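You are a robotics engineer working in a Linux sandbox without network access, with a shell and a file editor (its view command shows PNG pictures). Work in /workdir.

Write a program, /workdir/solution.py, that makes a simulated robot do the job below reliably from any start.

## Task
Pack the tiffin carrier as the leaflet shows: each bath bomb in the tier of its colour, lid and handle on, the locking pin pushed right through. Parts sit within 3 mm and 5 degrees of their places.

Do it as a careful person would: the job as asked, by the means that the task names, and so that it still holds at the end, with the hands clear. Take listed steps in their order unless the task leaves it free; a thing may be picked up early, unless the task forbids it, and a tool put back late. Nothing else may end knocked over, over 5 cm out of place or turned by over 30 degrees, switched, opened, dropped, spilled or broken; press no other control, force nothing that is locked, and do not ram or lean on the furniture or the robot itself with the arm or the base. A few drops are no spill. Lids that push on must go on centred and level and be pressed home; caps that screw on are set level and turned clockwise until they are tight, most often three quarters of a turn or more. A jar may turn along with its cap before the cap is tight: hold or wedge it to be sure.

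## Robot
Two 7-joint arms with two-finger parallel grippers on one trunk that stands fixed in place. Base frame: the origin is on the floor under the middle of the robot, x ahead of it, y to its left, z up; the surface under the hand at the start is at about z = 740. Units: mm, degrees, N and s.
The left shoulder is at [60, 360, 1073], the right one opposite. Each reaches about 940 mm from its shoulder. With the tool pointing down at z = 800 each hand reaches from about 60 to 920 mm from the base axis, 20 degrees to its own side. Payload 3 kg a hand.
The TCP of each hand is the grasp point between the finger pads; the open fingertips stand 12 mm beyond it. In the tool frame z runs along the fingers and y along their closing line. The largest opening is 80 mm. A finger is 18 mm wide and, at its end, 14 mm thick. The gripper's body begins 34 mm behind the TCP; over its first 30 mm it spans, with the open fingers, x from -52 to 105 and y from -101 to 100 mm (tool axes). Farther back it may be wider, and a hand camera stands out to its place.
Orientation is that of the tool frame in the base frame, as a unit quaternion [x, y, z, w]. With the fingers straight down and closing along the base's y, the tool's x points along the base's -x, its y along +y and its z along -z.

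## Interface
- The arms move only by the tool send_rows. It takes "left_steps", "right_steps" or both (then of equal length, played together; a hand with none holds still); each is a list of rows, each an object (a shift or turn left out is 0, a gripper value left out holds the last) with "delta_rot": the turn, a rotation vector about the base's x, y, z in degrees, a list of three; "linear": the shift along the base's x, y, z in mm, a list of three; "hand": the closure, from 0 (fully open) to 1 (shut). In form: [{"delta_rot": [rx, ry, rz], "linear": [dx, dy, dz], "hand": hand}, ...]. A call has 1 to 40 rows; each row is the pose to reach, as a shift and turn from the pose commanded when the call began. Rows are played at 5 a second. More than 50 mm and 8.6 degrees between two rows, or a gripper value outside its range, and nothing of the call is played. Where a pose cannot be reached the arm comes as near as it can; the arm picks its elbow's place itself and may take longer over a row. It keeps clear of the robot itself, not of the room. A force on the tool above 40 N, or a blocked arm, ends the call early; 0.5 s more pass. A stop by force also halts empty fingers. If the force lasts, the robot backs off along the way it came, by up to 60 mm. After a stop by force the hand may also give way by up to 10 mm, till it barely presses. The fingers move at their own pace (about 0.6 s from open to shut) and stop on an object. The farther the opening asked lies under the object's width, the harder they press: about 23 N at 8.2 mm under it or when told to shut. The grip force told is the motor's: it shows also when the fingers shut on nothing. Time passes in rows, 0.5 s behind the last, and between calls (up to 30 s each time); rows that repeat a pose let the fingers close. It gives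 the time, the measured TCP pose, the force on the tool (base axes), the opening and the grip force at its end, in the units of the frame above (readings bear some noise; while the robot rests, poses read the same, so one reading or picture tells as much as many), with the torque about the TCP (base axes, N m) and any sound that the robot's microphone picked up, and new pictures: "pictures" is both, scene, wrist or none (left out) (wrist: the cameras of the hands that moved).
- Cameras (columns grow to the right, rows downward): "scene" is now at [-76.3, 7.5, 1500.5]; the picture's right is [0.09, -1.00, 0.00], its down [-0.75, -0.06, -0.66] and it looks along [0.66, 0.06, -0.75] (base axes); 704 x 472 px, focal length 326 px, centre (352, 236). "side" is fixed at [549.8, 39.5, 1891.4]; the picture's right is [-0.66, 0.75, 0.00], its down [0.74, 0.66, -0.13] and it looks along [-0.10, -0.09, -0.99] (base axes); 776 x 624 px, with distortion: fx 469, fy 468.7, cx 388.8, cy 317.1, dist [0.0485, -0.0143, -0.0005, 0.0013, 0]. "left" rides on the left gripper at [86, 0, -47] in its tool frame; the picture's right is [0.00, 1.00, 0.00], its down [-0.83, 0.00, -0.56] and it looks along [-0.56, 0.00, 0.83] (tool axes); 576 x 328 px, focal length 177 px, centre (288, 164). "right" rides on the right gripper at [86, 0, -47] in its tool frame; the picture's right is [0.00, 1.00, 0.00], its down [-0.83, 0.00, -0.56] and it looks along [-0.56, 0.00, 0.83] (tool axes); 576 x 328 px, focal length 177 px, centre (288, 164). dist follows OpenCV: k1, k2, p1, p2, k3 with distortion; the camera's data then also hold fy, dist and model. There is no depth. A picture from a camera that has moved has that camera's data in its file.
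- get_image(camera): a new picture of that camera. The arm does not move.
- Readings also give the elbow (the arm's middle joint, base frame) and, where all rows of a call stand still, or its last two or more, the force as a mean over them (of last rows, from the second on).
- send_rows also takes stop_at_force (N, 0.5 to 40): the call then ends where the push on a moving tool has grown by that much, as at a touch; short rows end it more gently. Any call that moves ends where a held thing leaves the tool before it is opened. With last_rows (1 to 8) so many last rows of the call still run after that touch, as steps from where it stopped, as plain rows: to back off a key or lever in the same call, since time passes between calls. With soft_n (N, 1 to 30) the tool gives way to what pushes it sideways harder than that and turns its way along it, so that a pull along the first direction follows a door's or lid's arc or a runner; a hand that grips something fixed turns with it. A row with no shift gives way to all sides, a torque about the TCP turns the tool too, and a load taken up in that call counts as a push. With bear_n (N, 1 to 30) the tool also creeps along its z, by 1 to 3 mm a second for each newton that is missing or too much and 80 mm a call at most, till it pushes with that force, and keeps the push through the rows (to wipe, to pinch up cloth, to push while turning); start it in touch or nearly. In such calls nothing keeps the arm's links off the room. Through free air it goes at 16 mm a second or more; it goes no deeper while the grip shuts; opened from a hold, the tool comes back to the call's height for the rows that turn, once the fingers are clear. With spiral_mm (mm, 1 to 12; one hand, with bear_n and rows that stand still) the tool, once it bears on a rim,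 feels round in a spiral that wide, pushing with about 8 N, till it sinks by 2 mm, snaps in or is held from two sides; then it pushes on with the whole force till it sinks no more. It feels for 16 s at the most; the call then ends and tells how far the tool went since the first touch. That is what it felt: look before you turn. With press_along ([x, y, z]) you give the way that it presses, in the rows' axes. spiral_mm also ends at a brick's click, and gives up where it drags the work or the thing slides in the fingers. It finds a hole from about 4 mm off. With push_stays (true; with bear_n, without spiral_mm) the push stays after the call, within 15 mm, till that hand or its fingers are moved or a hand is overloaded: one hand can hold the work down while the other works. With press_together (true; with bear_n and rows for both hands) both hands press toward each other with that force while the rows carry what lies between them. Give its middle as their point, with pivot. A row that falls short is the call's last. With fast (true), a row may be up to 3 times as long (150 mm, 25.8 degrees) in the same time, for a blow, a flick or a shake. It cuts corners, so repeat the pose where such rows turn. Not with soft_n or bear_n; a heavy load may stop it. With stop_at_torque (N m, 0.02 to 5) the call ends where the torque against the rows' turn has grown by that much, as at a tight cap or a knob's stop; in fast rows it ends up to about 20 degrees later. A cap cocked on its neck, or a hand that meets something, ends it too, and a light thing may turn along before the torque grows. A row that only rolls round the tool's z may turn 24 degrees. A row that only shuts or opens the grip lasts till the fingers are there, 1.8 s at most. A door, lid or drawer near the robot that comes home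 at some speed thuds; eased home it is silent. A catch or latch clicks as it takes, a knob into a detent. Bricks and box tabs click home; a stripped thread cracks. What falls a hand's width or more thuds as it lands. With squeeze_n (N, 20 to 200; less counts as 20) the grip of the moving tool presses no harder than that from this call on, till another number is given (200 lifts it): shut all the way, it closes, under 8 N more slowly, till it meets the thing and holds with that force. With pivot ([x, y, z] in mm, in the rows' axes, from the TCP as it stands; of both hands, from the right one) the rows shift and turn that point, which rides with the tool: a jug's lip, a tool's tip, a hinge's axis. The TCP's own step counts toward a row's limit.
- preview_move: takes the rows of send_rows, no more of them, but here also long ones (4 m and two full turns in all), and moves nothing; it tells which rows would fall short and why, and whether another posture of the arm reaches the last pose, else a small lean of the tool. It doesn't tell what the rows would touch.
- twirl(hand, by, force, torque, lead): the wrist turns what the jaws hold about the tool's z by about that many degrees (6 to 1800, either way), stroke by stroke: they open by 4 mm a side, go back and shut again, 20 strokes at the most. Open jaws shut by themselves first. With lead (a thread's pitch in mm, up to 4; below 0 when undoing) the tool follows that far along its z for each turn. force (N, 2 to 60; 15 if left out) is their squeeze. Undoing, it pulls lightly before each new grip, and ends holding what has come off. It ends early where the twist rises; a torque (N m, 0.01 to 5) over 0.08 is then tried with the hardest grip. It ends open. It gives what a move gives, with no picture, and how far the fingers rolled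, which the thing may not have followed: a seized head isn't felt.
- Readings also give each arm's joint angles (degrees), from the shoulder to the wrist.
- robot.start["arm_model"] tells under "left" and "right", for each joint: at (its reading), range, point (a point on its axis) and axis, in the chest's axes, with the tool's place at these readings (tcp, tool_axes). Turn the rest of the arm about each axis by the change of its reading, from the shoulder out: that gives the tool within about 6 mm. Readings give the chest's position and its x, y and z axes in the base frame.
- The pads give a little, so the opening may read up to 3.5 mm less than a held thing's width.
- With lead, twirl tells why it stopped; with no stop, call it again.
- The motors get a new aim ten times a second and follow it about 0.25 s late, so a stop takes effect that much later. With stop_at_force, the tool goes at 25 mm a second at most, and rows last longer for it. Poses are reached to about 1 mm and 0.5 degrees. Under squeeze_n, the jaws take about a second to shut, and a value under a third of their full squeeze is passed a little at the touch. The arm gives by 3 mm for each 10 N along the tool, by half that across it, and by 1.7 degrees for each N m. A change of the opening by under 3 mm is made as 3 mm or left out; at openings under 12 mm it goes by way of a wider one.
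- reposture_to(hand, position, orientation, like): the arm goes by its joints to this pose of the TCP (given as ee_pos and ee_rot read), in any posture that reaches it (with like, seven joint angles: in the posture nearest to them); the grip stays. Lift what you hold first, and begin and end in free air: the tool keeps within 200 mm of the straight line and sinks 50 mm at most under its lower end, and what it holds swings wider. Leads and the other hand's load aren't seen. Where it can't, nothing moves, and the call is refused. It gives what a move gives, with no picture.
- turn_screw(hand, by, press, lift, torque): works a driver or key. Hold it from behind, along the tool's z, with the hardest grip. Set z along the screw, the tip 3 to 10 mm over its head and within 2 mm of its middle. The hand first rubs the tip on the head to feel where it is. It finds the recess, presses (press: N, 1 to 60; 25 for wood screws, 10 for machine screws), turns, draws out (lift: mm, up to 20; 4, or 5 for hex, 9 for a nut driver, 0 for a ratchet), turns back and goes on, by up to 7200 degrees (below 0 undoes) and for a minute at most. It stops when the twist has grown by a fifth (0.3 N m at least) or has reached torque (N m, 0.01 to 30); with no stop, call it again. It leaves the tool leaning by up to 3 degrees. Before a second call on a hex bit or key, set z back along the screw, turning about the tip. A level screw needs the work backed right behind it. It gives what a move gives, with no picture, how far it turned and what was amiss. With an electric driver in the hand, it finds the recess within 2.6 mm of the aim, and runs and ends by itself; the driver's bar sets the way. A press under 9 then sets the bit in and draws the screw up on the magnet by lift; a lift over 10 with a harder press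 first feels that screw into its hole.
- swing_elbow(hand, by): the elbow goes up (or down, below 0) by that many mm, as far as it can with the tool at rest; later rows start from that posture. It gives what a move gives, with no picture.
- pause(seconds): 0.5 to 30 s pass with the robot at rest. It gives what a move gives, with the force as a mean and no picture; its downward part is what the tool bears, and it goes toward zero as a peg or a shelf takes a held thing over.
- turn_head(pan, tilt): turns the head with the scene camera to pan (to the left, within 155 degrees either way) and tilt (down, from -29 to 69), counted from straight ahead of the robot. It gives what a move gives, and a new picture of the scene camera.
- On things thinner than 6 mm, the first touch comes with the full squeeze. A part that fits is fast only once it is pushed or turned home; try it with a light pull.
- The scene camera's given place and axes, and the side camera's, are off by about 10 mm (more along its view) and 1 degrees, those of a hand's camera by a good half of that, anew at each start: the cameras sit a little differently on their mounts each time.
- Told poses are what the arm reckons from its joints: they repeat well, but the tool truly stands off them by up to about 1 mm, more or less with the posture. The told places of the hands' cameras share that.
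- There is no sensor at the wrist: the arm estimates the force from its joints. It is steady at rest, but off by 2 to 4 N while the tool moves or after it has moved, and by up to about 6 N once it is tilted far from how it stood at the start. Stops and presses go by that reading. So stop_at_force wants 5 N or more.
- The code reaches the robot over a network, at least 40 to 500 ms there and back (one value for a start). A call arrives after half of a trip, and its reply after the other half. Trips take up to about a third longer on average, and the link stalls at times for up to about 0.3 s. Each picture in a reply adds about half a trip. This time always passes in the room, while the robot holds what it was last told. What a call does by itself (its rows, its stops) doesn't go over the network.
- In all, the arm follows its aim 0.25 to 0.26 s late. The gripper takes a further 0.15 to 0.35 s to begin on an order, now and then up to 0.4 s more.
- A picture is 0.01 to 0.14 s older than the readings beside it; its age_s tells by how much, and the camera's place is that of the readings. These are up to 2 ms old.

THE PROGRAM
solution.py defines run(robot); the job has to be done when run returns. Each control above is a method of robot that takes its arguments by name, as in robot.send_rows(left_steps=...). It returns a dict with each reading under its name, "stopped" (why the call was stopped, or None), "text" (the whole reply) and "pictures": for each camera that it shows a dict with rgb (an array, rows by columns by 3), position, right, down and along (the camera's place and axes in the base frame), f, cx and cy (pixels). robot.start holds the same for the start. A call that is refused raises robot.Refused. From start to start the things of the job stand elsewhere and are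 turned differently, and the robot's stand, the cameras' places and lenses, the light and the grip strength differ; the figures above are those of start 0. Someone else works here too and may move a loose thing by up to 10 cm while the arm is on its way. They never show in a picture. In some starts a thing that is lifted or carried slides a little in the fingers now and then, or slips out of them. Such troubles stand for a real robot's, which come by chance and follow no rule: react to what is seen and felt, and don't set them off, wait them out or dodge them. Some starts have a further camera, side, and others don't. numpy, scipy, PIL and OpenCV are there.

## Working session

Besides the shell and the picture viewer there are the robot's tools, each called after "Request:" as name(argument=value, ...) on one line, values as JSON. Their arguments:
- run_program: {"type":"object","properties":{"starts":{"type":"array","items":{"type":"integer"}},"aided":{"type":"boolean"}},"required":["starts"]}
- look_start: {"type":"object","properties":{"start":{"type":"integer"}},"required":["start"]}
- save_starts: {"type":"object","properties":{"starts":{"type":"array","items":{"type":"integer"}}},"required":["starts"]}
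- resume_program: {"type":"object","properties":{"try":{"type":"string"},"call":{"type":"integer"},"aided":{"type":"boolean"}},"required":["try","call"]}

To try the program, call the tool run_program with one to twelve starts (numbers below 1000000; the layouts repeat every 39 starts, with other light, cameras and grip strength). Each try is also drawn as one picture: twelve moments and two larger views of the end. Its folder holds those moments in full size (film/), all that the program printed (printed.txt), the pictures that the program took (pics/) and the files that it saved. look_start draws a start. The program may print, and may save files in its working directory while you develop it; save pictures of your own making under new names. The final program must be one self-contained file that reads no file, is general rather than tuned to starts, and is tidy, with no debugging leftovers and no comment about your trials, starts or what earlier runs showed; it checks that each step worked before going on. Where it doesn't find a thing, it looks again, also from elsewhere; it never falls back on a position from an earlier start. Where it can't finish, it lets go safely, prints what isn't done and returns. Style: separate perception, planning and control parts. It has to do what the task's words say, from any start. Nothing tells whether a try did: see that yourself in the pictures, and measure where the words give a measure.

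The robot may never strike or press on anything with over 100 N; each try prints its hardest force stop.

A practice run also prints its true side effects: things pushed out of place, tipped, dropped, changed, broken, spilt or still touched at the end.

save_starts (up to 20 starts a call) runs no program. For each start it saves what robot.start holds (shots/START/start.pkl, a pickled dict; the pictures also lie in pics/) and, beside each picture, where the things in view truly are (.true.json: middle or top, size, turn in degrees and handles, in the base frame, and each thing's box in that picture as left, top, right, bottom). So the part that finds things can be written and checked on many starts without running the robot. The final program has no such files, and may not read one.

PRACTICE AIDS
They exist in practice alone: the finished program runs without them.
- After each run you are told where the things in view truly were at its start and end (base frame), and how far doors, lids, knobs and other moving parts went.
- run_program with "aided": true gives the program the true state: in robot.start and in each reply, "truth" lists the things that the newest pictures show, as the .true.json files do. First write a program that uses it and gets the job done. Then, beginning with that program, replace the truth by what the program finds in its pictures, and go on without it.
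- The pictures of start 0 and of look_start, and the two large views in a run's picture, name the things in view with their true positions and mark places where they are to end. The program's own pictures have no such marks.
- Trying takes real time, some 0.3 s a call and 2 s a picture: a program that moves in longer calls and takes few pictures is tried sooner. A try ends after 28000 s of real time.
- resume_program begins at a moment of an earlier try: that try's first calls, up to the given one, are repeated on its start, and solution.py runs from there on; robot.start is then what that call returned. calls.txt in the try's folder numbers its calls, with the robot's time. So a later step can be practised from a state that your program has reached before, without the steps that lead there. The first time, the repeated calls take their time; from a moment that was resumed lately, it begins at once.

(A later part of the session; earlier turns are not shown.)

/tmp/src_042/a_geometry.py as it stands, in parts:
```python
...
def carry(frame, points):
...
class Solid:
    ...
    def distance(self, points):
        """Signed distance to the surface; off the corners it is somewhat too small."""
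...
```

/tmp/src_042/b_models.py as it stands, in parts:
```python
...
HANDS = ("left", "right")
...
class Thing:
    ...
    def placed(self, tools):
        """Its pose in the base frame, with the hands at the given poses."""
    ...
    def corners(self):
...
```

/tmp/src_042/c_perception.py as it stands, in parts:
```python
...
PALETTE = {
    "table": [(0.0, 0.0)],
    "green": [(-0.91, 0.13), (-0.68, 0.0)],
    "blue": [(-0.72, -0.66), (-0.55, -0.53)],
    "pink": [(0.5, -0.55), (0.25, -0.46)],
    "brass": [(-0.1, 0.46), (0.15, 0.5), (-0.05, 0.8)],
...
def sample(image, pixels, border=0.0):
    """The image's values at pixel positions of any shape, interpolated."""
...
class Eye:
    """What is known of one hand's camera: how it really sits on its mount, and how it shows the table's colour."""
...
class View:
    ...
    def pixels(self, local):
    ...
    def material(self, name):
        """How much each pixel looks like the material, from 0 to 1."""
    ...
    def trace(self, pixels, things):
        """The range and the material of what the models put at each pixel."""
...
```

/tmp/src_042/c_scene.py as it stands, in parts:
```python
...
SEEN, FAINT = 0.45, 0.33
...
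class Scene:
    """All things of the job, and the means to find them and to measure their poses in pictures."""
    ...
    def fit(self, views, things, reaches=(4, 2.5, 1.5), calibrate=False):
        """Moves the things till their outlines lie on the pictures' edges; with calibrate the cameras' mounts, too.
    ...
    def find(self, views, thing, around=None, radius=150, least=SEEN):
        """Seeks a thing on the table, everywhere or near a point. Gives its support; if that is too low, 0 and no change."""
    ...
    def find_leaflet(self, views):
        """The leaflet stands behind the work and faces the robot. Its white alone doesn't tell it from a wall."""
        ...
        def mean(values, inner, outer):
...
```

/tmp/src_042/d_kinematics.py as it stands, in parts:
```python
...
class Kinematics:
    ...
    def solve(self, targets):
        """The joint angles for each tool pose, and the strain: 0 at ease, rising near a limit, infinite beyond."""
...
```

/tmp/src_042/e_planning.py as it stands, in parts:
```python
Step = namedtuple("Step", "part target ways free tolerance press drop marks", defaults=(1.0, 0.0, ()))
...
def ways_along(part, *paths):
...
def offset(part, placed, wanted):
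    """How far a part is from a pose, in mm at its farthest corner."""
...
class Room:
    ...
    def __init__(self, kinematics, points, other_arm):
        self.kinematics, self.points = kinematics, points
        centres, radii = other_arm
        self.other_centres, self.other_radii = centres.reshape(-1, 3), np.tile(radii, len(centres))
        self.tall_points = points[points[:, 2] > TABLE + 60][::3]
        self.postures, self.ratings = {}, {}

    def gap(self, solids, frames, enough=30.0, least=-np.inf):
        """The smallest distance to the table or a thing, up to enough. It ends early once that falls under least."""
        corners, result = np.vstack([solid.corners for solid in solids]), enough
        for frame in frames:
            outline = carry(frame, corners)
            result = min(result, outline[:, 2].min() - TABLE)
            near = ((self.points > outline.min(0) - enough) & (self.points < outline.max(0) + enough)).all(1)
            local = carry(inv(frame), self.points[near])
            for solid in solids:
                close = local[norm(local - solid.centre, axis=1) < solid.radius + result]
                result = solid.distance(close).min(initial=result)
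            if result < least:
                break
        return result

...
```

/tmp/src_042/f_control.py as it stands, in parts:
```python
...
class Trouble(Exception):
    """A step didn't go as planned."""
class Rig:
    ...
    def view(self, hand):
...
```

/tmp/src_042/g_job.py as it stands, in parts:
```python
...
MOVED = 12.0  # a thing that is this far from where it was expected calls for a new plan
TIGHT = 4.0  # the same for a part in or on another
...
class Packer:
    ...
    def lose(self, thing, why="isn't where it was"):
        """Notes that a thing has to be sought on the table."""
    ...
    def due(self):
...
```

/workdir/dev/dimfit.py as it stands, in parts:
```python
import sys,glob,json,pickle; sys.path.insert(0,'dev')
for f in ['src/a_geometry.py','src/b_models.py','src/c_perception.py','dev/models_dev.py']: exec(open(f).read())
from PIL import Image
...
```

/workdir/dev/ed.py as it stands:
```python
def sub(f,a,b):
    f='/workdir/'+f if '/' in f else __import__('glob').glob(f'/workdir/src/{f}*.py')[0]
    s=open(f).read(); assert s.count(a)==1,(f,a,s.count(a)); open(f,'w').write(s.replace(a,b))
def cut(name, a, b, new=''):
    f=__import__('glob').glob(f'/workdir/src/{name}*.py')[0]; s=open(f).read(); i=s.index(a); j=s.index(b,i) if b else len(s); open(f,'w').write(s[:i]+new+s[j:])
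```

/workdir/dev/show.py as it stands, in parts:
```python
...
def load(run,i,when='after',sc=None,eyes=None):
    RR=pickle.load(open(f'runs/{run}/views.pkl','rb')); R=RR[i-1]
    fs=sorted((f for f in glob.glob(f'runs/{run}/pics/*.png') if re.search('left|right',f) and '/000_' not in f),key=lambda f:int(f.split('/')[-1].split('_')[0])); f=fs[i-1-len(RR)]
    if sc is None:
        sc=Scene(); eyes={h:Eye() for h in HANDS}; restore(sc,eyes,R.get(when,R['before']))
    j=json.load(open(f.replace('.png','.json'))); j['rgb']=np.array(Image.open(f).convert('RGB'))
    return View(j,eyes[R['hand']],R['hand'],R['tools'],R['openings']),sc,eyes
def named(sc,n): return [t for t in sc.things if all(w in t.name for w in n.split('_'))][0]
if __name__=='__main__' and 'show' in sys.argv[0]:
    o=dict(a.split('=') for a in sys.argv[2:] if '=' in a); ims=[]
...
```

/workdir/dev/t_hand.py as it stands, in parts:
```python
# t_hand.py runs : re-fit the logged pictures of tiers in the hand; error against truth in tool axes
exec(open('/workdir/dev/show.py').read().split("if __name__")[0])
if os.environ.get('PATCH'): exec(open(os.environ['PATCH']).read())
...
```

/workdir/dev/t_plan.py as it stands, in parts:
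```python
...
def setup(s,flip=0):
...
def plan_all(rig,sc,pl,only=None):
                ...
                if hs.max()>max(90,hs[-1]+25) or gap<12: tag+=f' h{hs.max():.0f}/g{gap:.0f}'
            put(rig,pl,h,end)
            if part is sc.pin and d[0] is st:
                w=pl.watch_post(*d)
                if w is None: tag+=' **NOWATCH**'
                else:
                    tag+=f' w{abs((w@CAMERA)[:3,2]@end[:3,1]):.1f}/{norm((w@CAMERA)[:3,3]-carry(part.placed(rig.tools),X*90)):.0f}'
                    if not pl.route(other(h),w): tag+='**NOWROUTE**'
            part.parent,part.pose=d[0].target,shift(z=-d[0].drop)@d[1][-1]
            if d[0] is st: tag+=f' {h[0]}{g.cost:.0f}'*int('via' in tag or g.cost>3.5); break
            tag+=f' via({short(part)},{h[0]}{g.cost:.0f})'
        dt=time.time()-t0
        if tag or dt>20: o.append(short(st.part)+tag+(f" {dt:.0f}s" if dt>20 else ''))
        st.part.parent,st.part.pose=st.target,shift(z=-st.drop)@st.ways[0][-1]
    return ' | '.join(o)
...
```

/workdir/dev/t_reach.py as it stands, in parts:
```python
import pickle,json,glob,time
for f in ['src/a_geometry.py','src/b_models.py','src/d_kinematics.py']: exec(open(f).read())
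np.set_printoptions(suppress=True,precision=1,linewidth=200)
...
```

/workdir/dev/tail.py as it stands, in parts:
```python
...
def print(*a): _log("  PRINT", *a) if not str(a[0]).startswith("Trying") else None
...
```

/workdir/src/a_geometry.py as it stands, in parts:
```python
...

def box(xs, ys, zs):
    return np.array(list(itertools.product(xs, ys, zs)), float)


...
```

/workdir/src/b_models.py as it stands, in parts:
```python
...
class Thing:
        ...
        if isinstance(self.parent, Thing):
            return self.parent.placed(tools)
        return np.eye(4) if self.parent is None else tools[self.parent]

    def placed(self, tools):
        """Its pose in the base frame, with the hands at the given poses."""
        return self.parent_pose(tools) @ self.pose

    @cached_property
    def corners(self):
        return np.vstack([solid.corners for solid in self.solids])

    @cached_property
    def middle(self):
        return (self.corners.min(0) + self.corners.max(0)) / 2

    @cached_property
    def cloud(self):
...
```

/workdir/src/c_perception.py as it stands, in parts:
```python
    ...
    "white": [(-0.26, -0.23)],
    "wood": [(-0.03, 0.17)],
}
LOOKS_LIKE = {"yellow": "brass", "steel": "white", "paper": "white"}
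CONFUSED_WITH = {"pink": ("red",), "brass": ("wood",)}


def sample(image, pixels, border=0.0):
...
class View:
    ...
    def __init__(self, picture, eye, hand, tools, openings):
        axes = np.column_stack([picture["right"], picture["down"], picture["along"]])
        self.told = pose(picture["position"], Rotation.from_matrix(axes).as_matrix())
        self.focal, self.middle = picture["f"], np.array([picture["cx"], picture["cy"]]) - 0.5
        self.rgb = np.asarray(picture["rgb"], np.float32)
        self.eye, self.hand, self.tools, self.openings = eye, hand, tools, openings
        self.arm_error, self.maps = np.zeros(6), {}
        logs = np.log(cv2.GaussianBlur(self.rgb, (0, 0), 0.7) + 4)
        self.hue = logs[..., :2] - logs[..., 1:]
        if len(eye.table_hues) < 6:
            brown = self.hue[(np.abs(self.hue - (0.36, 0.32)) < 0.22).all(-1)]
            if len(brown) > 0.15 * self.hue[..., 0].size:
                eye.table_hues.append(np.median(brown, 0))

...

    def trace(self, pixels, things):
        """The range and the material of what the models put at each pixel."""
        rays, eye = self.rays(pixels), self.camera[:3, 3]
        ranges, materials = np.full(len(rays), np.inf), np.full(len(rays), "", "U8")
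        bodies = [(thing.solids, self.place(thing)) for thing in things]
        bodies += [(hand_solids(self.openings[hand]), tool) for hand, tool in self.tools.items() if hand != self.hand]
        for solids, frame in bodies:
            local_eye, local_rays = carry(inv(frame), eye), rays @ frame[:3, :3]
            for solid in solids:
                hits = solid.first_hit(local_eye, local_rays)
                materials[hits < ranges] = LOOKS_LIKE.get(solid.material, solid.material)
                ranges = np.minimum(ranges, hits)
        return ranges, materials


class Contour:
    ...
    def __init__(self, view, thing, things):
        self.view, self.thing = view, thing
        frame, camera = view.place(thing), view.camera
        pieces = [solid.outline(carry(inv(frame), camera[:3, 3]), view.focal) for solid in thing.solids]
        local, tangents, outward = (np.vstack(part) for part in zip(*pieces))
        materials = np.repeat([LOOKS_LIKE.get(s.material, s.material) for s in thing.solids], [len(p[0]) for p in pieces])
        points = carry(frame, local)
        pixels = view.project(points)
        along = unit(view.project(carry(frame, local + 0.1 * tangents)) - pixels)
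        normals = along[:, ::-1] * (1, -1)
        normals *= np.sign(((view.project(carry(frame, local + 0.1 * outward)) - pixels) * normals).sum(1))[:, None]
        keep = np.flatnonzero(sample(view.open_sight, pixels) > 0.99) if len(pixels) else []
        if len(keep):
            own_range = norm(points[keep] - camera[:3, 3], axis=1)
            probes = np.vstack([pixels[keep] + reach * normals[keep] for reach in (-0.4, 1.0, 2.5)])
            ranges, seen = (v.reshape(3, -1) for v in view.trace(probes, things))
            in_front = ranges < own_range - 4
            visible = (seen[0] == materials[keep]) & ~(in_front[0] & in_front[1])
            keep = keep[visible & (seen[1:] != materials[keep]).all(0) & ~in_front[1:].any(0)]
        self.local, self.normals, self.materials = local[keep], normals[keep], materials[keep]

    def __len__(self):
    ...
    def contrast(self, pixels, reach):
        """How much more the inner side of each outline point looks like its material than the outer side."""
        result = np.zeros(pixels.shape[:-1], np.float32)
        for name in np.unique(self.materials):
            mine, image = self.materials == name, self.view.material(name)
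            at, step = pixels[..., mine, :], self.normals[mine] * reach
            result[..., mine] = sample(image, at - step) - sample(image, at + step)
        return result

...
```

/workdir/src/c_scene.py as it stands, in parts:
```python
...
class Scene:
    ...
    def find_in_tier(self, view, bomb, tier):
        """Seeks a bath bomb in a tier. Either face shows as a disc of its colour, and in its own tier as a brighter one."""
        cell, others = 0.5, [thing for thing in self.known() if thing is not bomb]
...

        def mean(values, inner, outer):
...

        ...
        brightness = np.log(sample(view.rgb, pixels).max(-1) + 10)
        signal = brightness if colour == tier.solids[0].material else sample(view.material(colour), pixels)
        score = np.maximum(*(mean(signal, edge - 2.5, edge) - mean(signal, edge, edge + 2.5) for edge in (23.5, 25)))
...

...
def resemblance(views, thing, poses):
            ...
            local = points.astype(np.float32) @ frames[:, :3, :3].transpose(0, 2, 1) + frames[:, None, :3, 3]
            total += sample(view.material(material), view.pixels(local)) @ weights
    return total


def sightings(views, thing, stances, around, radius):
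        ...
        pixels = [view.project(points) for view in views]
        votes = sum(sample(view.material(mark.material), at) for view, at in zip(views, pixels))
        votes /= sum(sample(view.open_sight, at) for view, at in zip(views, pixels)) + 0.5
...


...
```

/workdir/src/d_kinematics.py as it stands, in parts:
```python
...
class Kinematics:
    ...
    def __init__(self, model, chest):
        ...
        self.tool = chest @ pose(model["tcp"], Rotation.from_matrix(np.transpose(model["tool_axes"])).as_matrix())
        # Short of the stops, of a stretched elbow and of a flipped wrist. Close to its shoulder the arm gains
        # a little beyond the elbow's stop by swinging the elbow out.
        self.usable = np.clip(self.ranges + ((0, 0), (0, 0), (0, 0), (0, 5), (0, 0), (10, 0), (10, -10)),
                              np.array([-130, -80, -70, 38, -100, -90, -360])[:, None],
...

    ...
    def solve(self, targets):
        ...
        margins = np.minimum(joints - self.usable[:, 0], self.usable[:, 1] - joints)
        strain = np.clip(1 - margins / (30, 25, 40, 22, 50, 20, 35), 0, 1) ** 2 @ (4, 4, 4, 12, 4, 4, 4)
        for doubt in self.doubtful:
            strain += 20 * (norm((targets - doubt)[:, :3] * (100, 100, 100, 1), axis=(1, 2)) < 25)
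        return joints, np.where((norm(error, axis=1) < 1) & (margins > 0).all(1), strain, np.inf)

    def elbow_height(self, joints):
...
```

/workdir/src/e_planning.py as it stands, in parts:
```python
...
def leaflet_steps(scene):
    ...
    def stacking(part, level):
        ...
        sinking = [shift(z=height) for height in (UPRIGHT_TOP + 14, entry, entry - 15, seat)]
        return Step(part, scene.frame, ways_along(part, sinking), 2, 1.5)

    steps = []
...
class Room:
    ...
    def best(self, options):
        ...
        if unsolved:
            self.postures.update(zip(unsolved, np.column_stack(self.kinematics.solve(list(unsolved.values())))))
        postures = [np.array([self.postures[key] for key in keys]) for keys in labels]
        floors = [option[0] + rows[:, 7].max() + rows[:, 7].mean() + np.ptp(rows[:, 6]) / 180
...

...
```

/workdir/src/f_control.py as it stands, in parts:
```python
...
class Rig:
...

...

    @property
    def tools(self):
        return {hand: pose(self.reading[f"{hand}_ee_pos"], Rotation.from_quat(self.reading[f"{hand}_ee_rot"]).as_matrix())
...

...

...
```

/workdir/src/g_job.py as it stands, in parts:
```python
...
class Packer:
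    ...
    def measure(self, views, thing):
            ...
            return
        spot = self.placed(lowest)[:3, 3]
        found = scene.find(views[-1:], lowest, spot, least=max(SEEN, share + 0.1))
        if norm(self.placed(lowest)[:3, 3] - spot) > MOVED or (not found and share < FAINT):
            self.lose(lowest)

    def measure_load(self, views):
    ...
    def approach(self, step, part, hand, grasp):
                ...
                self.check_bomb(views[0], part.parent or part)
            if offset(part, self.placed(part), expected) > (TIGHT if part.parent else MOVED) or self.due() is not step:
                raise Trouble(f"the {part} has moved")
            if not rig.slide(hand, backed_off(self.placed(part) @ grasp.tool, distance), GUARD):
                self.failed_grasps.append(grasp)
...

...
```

```bash
cd /workdir && cat > dev/t_survey.py <<'EOF'
# t_survey.py runs : redo the survey on logged pictures
exec(open('/workdir/dev/show.py').read().split("if __name__")[0])
import resource
for run in sys.argv[1:]:
    RR=pickle.load(open(f'runs/{run}/views.pkl','rb')); first=min(int(re.search(r'state(\d+)',f).group(1)) for f in glob.glob(f'runs/{run}/state*.pkl'))
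    RR=[R for R in RR if R['calls']<=first]; n=sum(all(p is None for _,p in R['before']['things'].values()) for R in RR)
    t0=time.process_time(); sc=Scene(); eyes={h:Eye() for h in HANDS}; views=[load(run,R['index'],sc=sc,eyes=eyes)[0] for R in RR[:n]]
    plain=[p for p in (*sc.tiers,*sc.bombs,sc.lid) if sc.find(views,p,least=0.15)]
    sc.fit(views,plain,(6,4,2.5,2),calibrate=True); sup={p:sc.find(views,p) for p in sc.parts}; sc.find(views,sc.rest); sc.find_leaflet(views)
    views+=[load(run,R['index'],sc=sc,eyes=eyes)[0] for R in RR[n:]]
    sc.fit(views,[p for p in sc.parts if sup[p]],(4,2.5,1.5),calibrate=True)
    T={}
    for R in RR: T.update(R['truth'])
    E={t.name:norm((carry(t.pose,t.middle)-T[t.name]['centre'])[:2]) if t.known else 999 for t in sc.things if t.name in T}
    print(run,n,len(RR),f'{time.process_time()-t0:.0f}s',resource.getrusage(0).ru_maxrss//1024,'MB','min sup %.2f'%min(sup.values()),{k:round(e) for k,e in E.items() if e>2.5},flush=True)
EOF
python dev/t_survey.py 042_start115
```

```text
042_start115 12 20 26s 431 MB min sup 0.70 {'leaflet': 17}
```

```bash
cd /workdir && cat > /tmp/e3.py <<'EOF'
exec(open('dev/ed.py').read())
sub('c_perception', '''    "wood": [(-0.03, 0.17)],
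}
LOOKS_LIKE = {"yellow": "brass", "steel": "white", "paper": "white"}
CONFUSED_WITH = {"pink": ("red",), "brass": ("wood",)}
''', '''    "wood": [(-0.03, 0.17)],
}
GLOSS = PALETTE["brass"] + [(-0.15, 0.16)]  # yellow with the sheen of a rim; it serves only to follow an outline
LOOKS_LIKE = {"yellow": "brass", "steel": "white", "paper": "white"}
CONFUSED_WITH = {"pink": ("red",), "brass": ("wood",), "gloss": ("brass", "wood")}
''')
cut('c_perception', '''        self.arm_error, self.maps = np.zeros(6), {}''', '''    @property
    def camera''', '''        self.arm_error = np.zeros(6)
        if len(eye.table_hues) < 6:
            hue = self.hue()
            brown = hue[(np.abs(hue - (0.36, 0.32)) < 0.22).all(-1)]
            if len(brown) > 0.15 * hue[..., 0].size:
                eye.table_hues.append(np.median(brown, 0))

''')
cut('c_perception', '''    @cached_property
    def palette_gaps''', '''    def trace(''', '''    def hue(self):
        logs = np.log(cv2.GaussianBlur(self.rgb, (0, 0), 0.7) + 4)
        return logs[..., :2] - logs[..., 1:]

    @cached_property
    def maps(self):
        """For each material, how much each pixel looks like it, from 0 to 255."""
        red, blue = cv2.split(self.hue() - np.median(self.eye.table_hues or [(0.3, 0.32)], 0).astype(np.float32))
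        gaps, maps = {name: np.minimum.reduce([cv2.magnitude(red - a, blue - b) for a, b in hues])
                      for name, hues in dict(PALETTE, gloss=GLOSS).items()}, {}
        for name, gap in gaps.items():
            rival = np.minimum.reduce([gaps[other] for other in set(PALETTE) - {name, *CONFUSED_WITH.get(name, ())}])
            maps[name] = np.clip(0.5 + (rival - gap) / 0.2, 0, 1) * self.open_sight
        maps["white"] *= np.clip((self.rgb.mean(-1) - 25) / 85, 0, 1)  # black has the same hue
        return {name: (255 * values).astype(np.uint8) for name, values in maps.items()}

    def shows(self, material, pixels):
        """How much the picture looks like the material at these positions, from 0 to 1."""
        return sample(self.maps[LOOKS_LIKE.get(material, material)], pixels) / np.float32(255)

''')
sub('c_perception', '''        materials = np.repeat([LOOKS_LIKE.get(s.material, s.material) for s in thing.solids], [len(p[0]) for p in pieces])
''', '''        owners = np.repeat(np.arange(len(pieces)), [len(piece[0]) for piece in pieces])
        materials = np.array([LOOKS_LIKE.get(solid.material, solid.material) for solid in thing.solids])[owners]
''')
sub('c_perception', '''        self.local, self.normals, self.materials = local[keep], normals[keep], materials[keep]
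''', '''        self.local, self.normals = local[keep], normals[keep]
        self.materials = np.array([solid.material.replace("yellow", "gloss") for solid in thing.solids])[owners[keep]]
''')
sub('c_perception', '''            mine, image = self.materials == name, self.view.material(name)
            at, step = pixels[..., mine, :], self.normals[mine] * reach
            result[..., mine] = sample(image, at - step) - sample(image, at + step)
''', '''            mine = self.materials == name
            at, step = pixels[..., mine, :], self.normals[mine] * reach
            result[..., mine] = self.view.shows(name, at - step) - self.view.shows(name, at + step)
''')
sub('c_scene', 'sample(view.material(colour), pixels)', 'view.shows(colour, pixels)')
sub('c_scene', 'sample(view.material(material), view.pixels(local))', 'view.shows(material, view.pixels(local))')
sub('c_scene', 'sample(view.material(mark.material), at)', 'view.shows(mark.material, at)')
EOF
python /tmp/e3.py; grep -n "\.material(" src/*.py dev/*.py | head; (python dev/t_survey.py 042_start115 &  python dev/t_hand.py 037 042; wait)
```

```text
042_start115 12 20 28s 258 MB min sup 0.70 {'leaflet': 17}
green tier 21 mean [-0.4   0.1   0.71  0.04 -0.16  0.85] rms [0.71 0.56 0.84 0.33 0.48]
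yellow tier 21 mean [-0.01  0.07  0.96  0.13 -0.22  0.83] rms [0.59 0.49 1.05 0.54 0.59]
pink tier 21 mean [-0.15 -0.06  0.77  0.04 -0.    0.76] rms [0.54 0.44 0.89 0.44 0.4 ]
blue tier 21 mean [ 0.06 -0.06  0.74 -0.01 -0.    0.72] rms [0.5  0.4  0.85 0.32 0.48]
```

```bash
cd /workdir && cat > /tmp/e4.py <<'EOF'
exec(open('dev/ed.py').read())
sub('d_kinematics', '''        # Short of the stops, of a stretched elbow and of a flipped wrist. Close to its shoulder the arm gains
        # a little beyond the elbow's stop by swinging the elbow out.
''', '''        # Short of the stops, of a stretched elbow and of a flipped wrist. Close to its shoulder the arm gains
        # a little beyond the elbow's stop by twisting the forearm, as far as that isn't twisted already.
''')
sub('d_kinematics', '''        strain = np.clip(1 - margins / (30, 25, 40, 22, 50, 20, 35), 0, 1) ** 2 @ (4, 4, 4, 12, 4, 4, 4)
        for doubt in self.doubtful:
            strain += 20 * (norm((targets - doubt)[:, :3] * (100, 100, 100, 1), axis=(1, 2)) < 25)
        return joints, np.where((norm(error, axis=1) < 1) & (margins > 0).all(1), strain, np.inf)
''', '''        margins[:, 3] = np.minimum(margins[:, 3], self.usable[3, 1] - joints[:, 3] - np.abs(joints[:, 4]) / 12)
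        strain = np.clip(1 - margins / (30, 25, 40, 22, 50, 20, 35), 0, 1) ** 2 @ (4, 4, 4, 12, 4, 4, 4)
        return joints, np.where((norm(error, axis=1) < 1) & (margins > 0).all(1), strain, np.inf)

    def doubts(self, targets):
        """For each tool pose, a cost if the real arm has fallen short of it; infinite if it has done so twice."""
        misses = sum(norm((targets - doubt)[:, :3] * (100, 100, 100, 1), axis=(1, 2)) < 25 for doubt in self.doubtful)
        return np.where(misses > 1, np.inf, 20 * misses)
''')
sub('e_planning', '''            self.postures.update(zip(unsolved, np.column_stack(self.kinematics.solve(list(unsolved.values())))))
''', '''            targets = np.array(list(unsolved.values()))
            joints, strain = self.kinematics.solve(targets)
            self.postures.update(zip(unsolved, np.column_stack([joints, strain + self.kinematics.doubts(targets)])))
''')
sub('e_planning', '''        return Step(part, scene.frame, ways_along(part, sinking), 2, 1.5)
''', '''        return Step(part, scene.frame, ways_along(part, sinking), 2, 1.5, marks=[(44, 0, 5), (-44, 0, 5)])
''')
sub('g_job', '''            if offset(part, self.placed(part), expected) > (TIGHT if part.parent else MOVED) or self.due() is not step:
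                raise Trouble(f"the {part} has moved")
''', '''            if offset(part, self.placed(part), expected) > (TIGHT if part.parent else MOVED):
                raise Trouble(f"the {part} has moved")
            if not all(map(self.settled, itertools.takewhile(lambda earlier: earlier is not step, self.steps))):
                raise Trouble("an earlier step has come undone")
''')
sub('g_job', '''        spot = self.placed(lowest)[:3, 3]
        found = scene.find(views[-1:], lowest, spot, least=max(SEEN, share + 0.1))
        if norm(self.placed(lowest)[:3, 3] - spot) > MOVED or (not found and share < FAINT):
            self.lose(lowest)
''', '''        last = lowest.pose
        found = scene.find(views[-1:], lowest, last[:3, 3], least=max(SEEN, share + 0.1))
        lowest.pose = min((lowest.pose @ twin for twin in lowest.twins), key=partial(offset, lowest, last))
        if norm((lowest.pose - last)[:3, 3]) > MOVED or (not found and share < FAINT):
            self.lose(lowest)
''')
EOF
python /tmp/e4.py; (python dev/t_plan.py $(seq 0 2 38) > /tmp/p0.txt 2>&1 &  python dev/t_plan.py $(seq 1 2 38) > /tmp/p1.txt 2>&1; wait); cat /tmp/p0.txt /tmp/p1.txt | head -50
```

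```text
Traceback (most recent call last):
  File "/workdir/dev/t_plan.py", line 67, in <module>
    r=plan_all(*setup(int(a.strip('f')),'f' in a))
  File "/workdir/dev/t_plan.py", line 42, in plan_all
    w=pl.watch_post(*d)
      ^^^^^^^^^^^^^
AttributeError: 'Planner' object has no attribute 'watch_post'. Did you mean: 'watch_posts'?
Traceback (most recent call last):
  File "/workdir/dev/t_plan.py", line 67, in <module>
    r=plan_all(*setup(int(a.strip('f')),'f' in a))
  File "/workdir/dev/t_plan.py", line 42, in plan_all
    w=pl.watch_post(*d)
      ^^^^^^^^^^^^^
AttributeError: 'Planner' object has no attribute 'watch_post'. Did you mean: 'watch_posts'?
```

```bash
cd /workdir && sed -i 's/w=pl.watch_post(\*d)/w=next(pl.watch_posts(*d),None)/' dev/t_plan.py; (python dev/t_plan.py $(seq 0 2 38) > /tmp/p0.txt 2>&1 &  python dev/t_plan.py $(seq 1 2 38) > /tmp/p1.txt 2>&1; wait); cat /tmp/p0.txt /tmp/p1.txt | sort -n | head -50
```

```text
Still running in the background as job /tmp/bash_jobs.1000/7dea1522771f (pid 20948).
```

```bash
cat /tmp/p0.txt /tmp/p1.txt | sort -n; ps aux | grep t_plan | head
```

```text
0 lpin w0.7/277
1 lpin w0.6/275
2 pbom via(ptie,r0) r0 39s | bbom h255/g17 | lpin w1.0/279
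3 gbom h255/g17 | bbom via(bbom,r0) l0 | hhan r4 | lpin w0.8/277
4 ybom h208/g15 | bbom via(btie,l0) r0 | lpin w0.7/276
5 pbom 22s | bbom h78/g9 22s | lpin h169/g8 w0.7/277 23s
6 llid r5 | hhan h248/g11 r4 25s | lpin w1.0/279
7 gbom h58/g10 | bbom via(btie,r0) r0 | lpin h214/g13 w0.7/277
8 btie h247/g21 | lpin h214/g10 w0.6/276
9 llid h247/g18 | lpin w0.9/278
10 lpin h214/g13 w0.9/278
11 gbom via(gbom,r0) l0 | gtie h247/g23 | bbom via(bbom,r0) l0 | lpin h214/g16 w0.9/277
12 lpin h214/g17 w0.9/278
13 pbom via(ptie,r0) l0 24s | lpin w0.7/277
14 ybom via(ybom,r0) l0 | pbom h103/g23 | bbom h255/g18 | lpin w0.8/280
15 ytie h247/g22 | pbom h255/g19 | bbom via(bbom,l20) r0 | lpin w0.8/276
16 hhan h248/g23 r4 | lpin w0.9/278
17 gtie h247/g22 | pbom via(ptie,l0) l0 | bbom via(bbom,r0) l0 | lpin w0.9/279
18 gbom h125/g23 via(gbom,r0) l0 | gtie via(gtie,l0) r0 | ybom h125/g24 via(ytie,l0) r0 29s | bbom via(bbom,l20) l0 | lpin w1.0/281
19 pbom h103/g12 | bbom via(bbom,r0) l0 | lpin w1.0/279
20 bbom via(bbom,r0) l0 | lpin w0.8/276
21 gbom h255/g16 | pbom via(ptie,l0) l0 26s | bbom via(bbom,r0) h80/g11 l0 28s | lpin via(lpin,l5) w0.9/280 l2
22 pbom h103/g10 | bbom via(bbom,r0) h255/g20 l0 30s | lpin w0.5/279
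agent    21174  0.0  0.0   4320  2576 ?        S    01:37   0:00 grep t_plan
```

```bash
cat /tmp/p0.txt /tmp/p1.txt | sort -n | tail -n +24; ps aux | grep -c t_plan
```

```text
23 ybom via(ybom,l20) l0 | ytie h247/g30 | pbom via(pbom,l0) h185/g26 r0 | ptie h247/g22 | bbom h58/g11 | lpin via(lpin,r5) **NONE** 42s
24 gbom via(gbom,r0) l0 | ybom h103/g11 | hhan r4 | lpin w0.7/215
25 ybom h278/g30 21s | pbom h125/g23 via(ptie,l0) l0 34s | bbom via(bbom,r0) h255/g15 l0 24s | lpin w0.9/279
26 gbom h255/g18 | gtie via(gtie,l0) r0 | ybom h208/g14 | pbom via(ptie,l0) l0 | bbom h80/g10 21s | lpin via(lpin,l2) h259/g15 w1.0/280 r2 43s
27 pbom h255/g14 | bbom via(bbom,r0) l0 | lpin w1.0/280
28 gbom via(gbom,r0) l0 | gtie via(gtie,l0) r0 22s | bbom via(bbom,r20) l0 | lpin w0.9/283
29 gtie h247/g18 | lpin w0.8/278
30 pbom h255/g26 | ptie h247/g22 | lpin w0.8/278
31 bbom via(bbom,r0) l0 | lpin w0.7/277
32 gbom via(gbom,r0) l0 | bbom via(bbom,r20) l0 | lpin via(lpin,r5) w1.0/280 l3
3
```

```bash
cd /workdir && for r in 037_start62 031_start23 037_start60 037_start71; do echo == $r; awk '/ADVANCE locking pin/{f=1} f' runs/$r/log.txt | grep " go \|ADVANCE\|TROUBLE" | sed 's/  */ /g' | cut -c1-130 | tail -14; done; sleep 200; cat /tmp/p0.txt /tmp/p1.txt | sort -n | tail -n +34
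```

```text
== 037_start62
[394] ADVANCE locking pin None []
[397] go left [ 400. 430. 1330.] 0.1s [0.7 0.2] [ -3 -33 -5 112 -3 101 -8] dq 8.0
[399] go right [ 608. -178. 826.] 0.1s [0.8 0.3] [ 32 28 -13 121 12 32 -114] dq 13.0
[406] ADVANCE locking pin right []
[408] go right [563. 56. 799.] 0.1s [0.5 0.2] [ 47 47 -12 88 19 60 -63] dq 14.0
[414] ADVANCE locking pin None []
[418] go right [560. -46. 794.] 0.9s [0.7 0.4] [ 47 37 -24 119 97 53 38] dq 42.0
[425] ADVANCE locking pin right []
[430] go right [ 400. -430. 1330.] 1.6s [0.4 0.4] [ 12 -34 -14 112 -8 102 -2] dq 23.0
[433] go right [424. 166. 923.] 0.7s [0.6 0.2] [ 58 60 20 58 -55 118 15] dq 31.0
[436] go left [ 511. 27. 1015.] 1.4s [0.7 0.2] [ 43 24 -11 92 10 94 -170] dq 12.0
[471] go left [ 400. 430. 1330.] 1.0s [0.5 0.1] [ -3 -33 -6 112 -3 101 -8] dq 9.0
[474] go right [ 400. -430. 1330.] 0.4s [0.6 0.2] [ 9 -34 -13 112 -7 102 -3] dq 21.0
== 031_start23
[354] TROUBLE the locking pin can't be taken as it seems to lie
[354] ADVANCE locking pin None [locking pin]
[357] go right [ 400. -430. 1330.] 0.1s [0.7 0.4] [ 5 -34 -10 112 -6 101 -5] dq 16.0
[360] go left [518. 35. 892.] 0.2s [0.8 0.5] [ -3 22 39 124 -21 40 19] dq 39.0
[365] go left [605. -6. 892.] 1.3s [0.6 0.4] [ -14 49 58 100 -48 59 -138] dq 58.0
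[366] ADVANCE locking pin None []
[369] go left [ 400. 430. 1330.] 0.7s [0.8 0.2] [-132 44 148 110 -23 108 16] dq 148.0
[372] go right [560. -45. 794.] 0.4s [0.6 0.1] [ 11 35 15 119 82 35 38] dq 3.0
[379] ADVANCE locking pin right []
[381] go right [ 400. -430. 1330.] 1.2s [0.7 0.3] [ 6 -34 -11 112 -6 101 -4] dq 18.0
[383] go right [426. 166. 923.] 0.4s [0.6 0.1] [ 57 60 23 58 -58 118 15] dq 34.0
[385] go left [ 534. 60. 1077.] 0.7s [0.2 0.2] [ 30 10 0 103 8 80 -152] dq 1.0
[410] go left [ 400. 430. 1330.] 0.2s [0.7 0.2] [-10 -33 -1 112 0 101 -11] dq 1.0
[412] go right [ 400. -430. 1330.] 0.2s [0. 0.1] [ 6 -34 -11 112 -6 101 -4] dq 18.0
== 037_start60
== 037_start71
[628] go left [317. -68. 813.] 0.1s [0.8 0.1] [ 41 26 26 131 -68 50 -64] dq 38.0
[634] ADVANCE locking pin None []
[636] go left [281. -67. 800.] 0.0s [0.8 0.3] [ 45 24 24 137 -86 44 -34] dq 35.0
[643] ADVANCE locking pin left []
[647] go left [238. -33. 926.] 0.2s [0.4 0.4] [ 47 10 31 130 -35 75 -26] dq 33.0
[651] go right [ 415. -45. 1041.] 0.1s [0.6 0.2] [ 61 -6 -29 130 28 68 -121] dq 28.0
[668] TROUBLE the locking pin is caught
[669] ADVANCE locking pin left []
[672] go right [ 400. -430. 1330.] 0.1s [0.1 0.4] [ 4 -34 -10 112 -6 101 -5] dq 16.0
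[674] go left [317. -40. 790.] 0.1s [0.7 0.3] [ 40 23 21 139 -93 37 -36] dq 30.0
[680] ADVANCE locking pin None []
[682] go left [283. -38. 800.] 0.0s [0.2 0.3] [ 43 20 23 142 -93 41 -32] dq 31.0
[690] go left [314. -40. 792.] 0.1s [0.6 0.2] [ 41 23 21 139 -94 40 -33] dq 30.0
[699] go left [ 400. 430. 1330.] 1.4s [0.5 0.4] [ -1 -33 -7 112 -4 102 -7] dq 11.0
33 ybom via(ybom,l20) r0 | btie h247/g20 | lpin h214/g12 w0.8/277 22s
34 gbom via(gbom,r0) l0 | ybom via(ybom,l20) l0 24s | lpin via(lpin,r2) w0.7/276 l2
35 btie h247/g21 | lpin h214/g11 w0.7/277
36 gbom via(gbom,l20) l0 | gtie h247/g16 | lpin w1.0/280
37 gtie h247/g21 | lpin via(lpin,r6) w0.9/277 l2
```

```bash
cd /workdir && sed -i 's/part.parent,part.pose=d\[0\].target,shift(z=-d\[0\].drop)@d\[1\]\[-1\]/part.parent,part.pose=d[0].target,shift(z=-d[0].drop)@(d[0].ways[0] if part is sc.pin and not d[0].target else d[1])[-1]/' dev/t_plan.py && python - <<'EOF'
import cProfile,pstats,sys
sys.argv=['x']
exec(open('/workdir/dev/t_plan.py').read())
cProfile.run("print(plan_all(*setup(23)))",'/tmp/prof')
pstats.Stats('/tmp/prof').sort_stats('tottime').print_stats(14)
EOF
```

```text
ybom via(ybom,l20) l0 | ytie h247/g30 | pbom via(pbom,l0) h185/g26 r0 23s | ptie h247/g22 | bbom h58/g11 | lpin via(lpin,r5) **NOROUTE** w1.0/281 r3 36s
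Sat Dec 26 01:54:32 2026    /tmp/prof

         22550028 function calls (22546847 primitive calls) in 182.191 seconds

   Ordered by: internal time
   List reduced from 414 to 14 due to restriction <14>

   ncalls  tottime  percall  cumtime  percall filename:lineno(function)
  2170012   66.813    0.000   66.813    0.000 {method 'reduce' of 'numpy.ufunc' objects}
    13652   53.947    0.004  140.395    0.010 /workdir/src/e_planning.py:94(gap)
    16103    5.804    0.000    8.440    0.001 /workdir/src/d_kinematics.py:22(forward)
530210/530205    4.999    0.000    9.198    0.000 /workdir/src/a_geometry.py:147(distance)
   137866    4.490    0.000    4.586    0.000 /workdir/src/a_geometry.py:44(carry)
    15312    3.817    0.000    8.854    0.001 /workdir/src/e_planning.py:114(gap)
     3889    1.846    0.000    5.458    0.001 /workdir/src/a_geometry.py:70(leg)
      545    1.719    0.003   11.736    0.022 /workdir/src/d_kinematics.py:35(solve)
   499054    1.561    0.000    1.561    0.000 {method 'round' of 'numpy.ndarray' objects}
    74762    1.014    0.000    1.735    0.000 /workdir/src/f_control.py:17(tools)
      126    1.004    0.008   44.908    0.356 /workdir/src/e_planning.py:128(best)
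```

```bash
cd /workdir && cat > /tmp/e5.py <<'EOF'
exec(open('dev/ed.py').read())
sub('a_geometry', '''def box(xs, ys, zs):''', '''def within(points, corners, margin):
    """Those of the points, given as three rows, that lie within the margin of the box around the corners."""
    inside = (points > corners.min(0)[:, None] - margin) & (points < corners.max(0)[:, None] + margin)
    return points.compress(inside[0] & inside[1] & inside[2], axis=1)


def box(xs, ys, zs):''')
sub('e_planning', '''        self.kinematics, self.points = kinematics, points
''', '''        self.kinematics, self.points = kinematics, points.T.copy()
''')
cut('e_planning', '''            near = ((self.points > outline''', '''            if result < least:''', '''            near = frame[:3, :3].T @ (within(self.points, outline, result) - frame[:3, 3:])
            for solid in solids if near.size else ():
                result = solid.distance(within(near, solid.corners, result).T).min(initial=result)
''')
EOF
python /tmp/e5.py; sed -n '/def gap(self, solids/,/def crowding/p' src/e_planning.py; python - <<'EOF'
import cProfile,pstats,sys
sys.argv=['x']
exec(open('/workdir/dev/t_plan.py').read())
cProfile.run("print(plan_all(*setup(23)))",'/tmp/prof')
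pstats.Stats('/tmp/prof').sort_stats('tottime').print_stats(8)
EOF
```

```text
    def gap(self, solids, frames, enough=30.0, least=-np.inf):
        """The smallest distance to the table or a thing, up to enough. It ends early once that falls under least."""
        corners, result = np.vstack([solid.corners for solid in solids]), enough
        for frame in frames:
            outline = carry(frame, corners)
            result = min(result, outline[:, 2].min() - TABLE)
            near = frame[:3, :3].T @ (within(self.points, outline, result) - frame[:3, 3:])
            for solid in solids if near.size else ():
                result = solid.distance(within(near, solid.corners, result).T).min(initial=result)
            if result < least:
                break
        return result

    def link_gap(self, joints):
        """The smallest distance of the links to the other arm and to tall things, and of the hand to its column."""
        arm = self.kinematics
        centres, radii = arm.spheres(joints)

        def gap(links, others, other_radii):
            return (norm(centres[:, links, None] - others, axis=-1) - radii[links, None] - other_radii).min(initial=np.inf)

        return min(gap(arm.MOVING, self.other_centres, self.other_radii), gap(arm.FOREARM, self.tall_points, ELBOW_PLAY),
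                   gap(arm.HAND, centres[:, None, arm.COLUMN], radii[arm.COLUMN]))

    def crowding(self, tool, joints, opening):
ybom via(ybom,l20) l0 | ytie h247/g30 | pbom via(pbom,l0) h185/g24 r0 | ptie h247/g22 | bbom h58/g11 | lpin via(lpin,r5) **NOROUTE** w1.0/281 r3
Sat Dec 26 01:55:50 2026    /tmp/prof

         17689141 function calls (17685960 primitive calls) in 59.028 seconds

   Ordered by: internal time
   List reduced from 417 to 8 due to restriction <8>

   ncalls  tottime  percall  cumtime  percall filename:lineno(function)
  1706739    9.259    0.000    9.259    0.000 {method 'reduce' of 'numpy.ufunc' objects}
   348917    9.061    0.000   15.081    0.000 /workdir/src/a_geometry.py:84(within)
    16105    4.878    0.000    7.050    0.000 /workdir/src/d_kinematics.py:22(forward)
    15318    3.056    0.000    7.606    0.000 /workdir/src/e_planning.py:112(gap)
295206/295201    2.245    0.000    3.729    0.000 /workdir/src/a_geometry.py:153(distance)
   348917    1.944    0.000    1.944    0.000 {method 'compress' of 'numpy.ndarray' objects}
    13668    1.696    0.000   22.837    0.002 /workdir/src/e_planning.py:94(gap)
     3901    1.590    0.000    4.841    0.001 /workdir/src/a_geometry.py:70(leg)
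```

```bash
cd /workdir; ls; ls runs | tail -20; wc -l src/*.py; cat dev/build.py
```

```text
dev
pics
runs
shots
solution.py
src
start0
040_start2
040_start9
041_start1
041_start10
041_start12
041_start2
041_start3
041_start6
042_start100
042_start102
042_start103
042_start104
042_start108
042_start115
042_start116
042_start85
042_start86
042_start94
042_start97
042_start98
   188 src/a_geometry.py
   197 src/b_models.py
   196 src/c_perception.py
   383 src/c_scene.py
    81 src/d_kinematics.py
   390 src/e_planning.py
    98 src/f_control.py
   400 src/g_job.py
  1933 total
import sys,glob,base64,pickle
# build.py final | dev [state.pkl] [experiment.py]
s="".join(open(f).read() for f in sorted(glob.glob('/workdir/src/[a-z]_*.py')))
if sys.argv[1]=='dev':
    r=''
    for a in sys.argv[2:]:
        if a.endswith('.pkl'): r=base64.b64encode(open(a,'rb').read()).decode()
    s+=f"\nRESUME={r!r}\n"+open('/workdir/dev/tail.py').read()
    for a in sys.argv[2:]:
        if a.endswith('.py'): s+=open(a).read()
compile(s,'solution.py','exec'); open('/workdir/solution.py','w').write(s); print(len(s.splitlines()),'lines')
```

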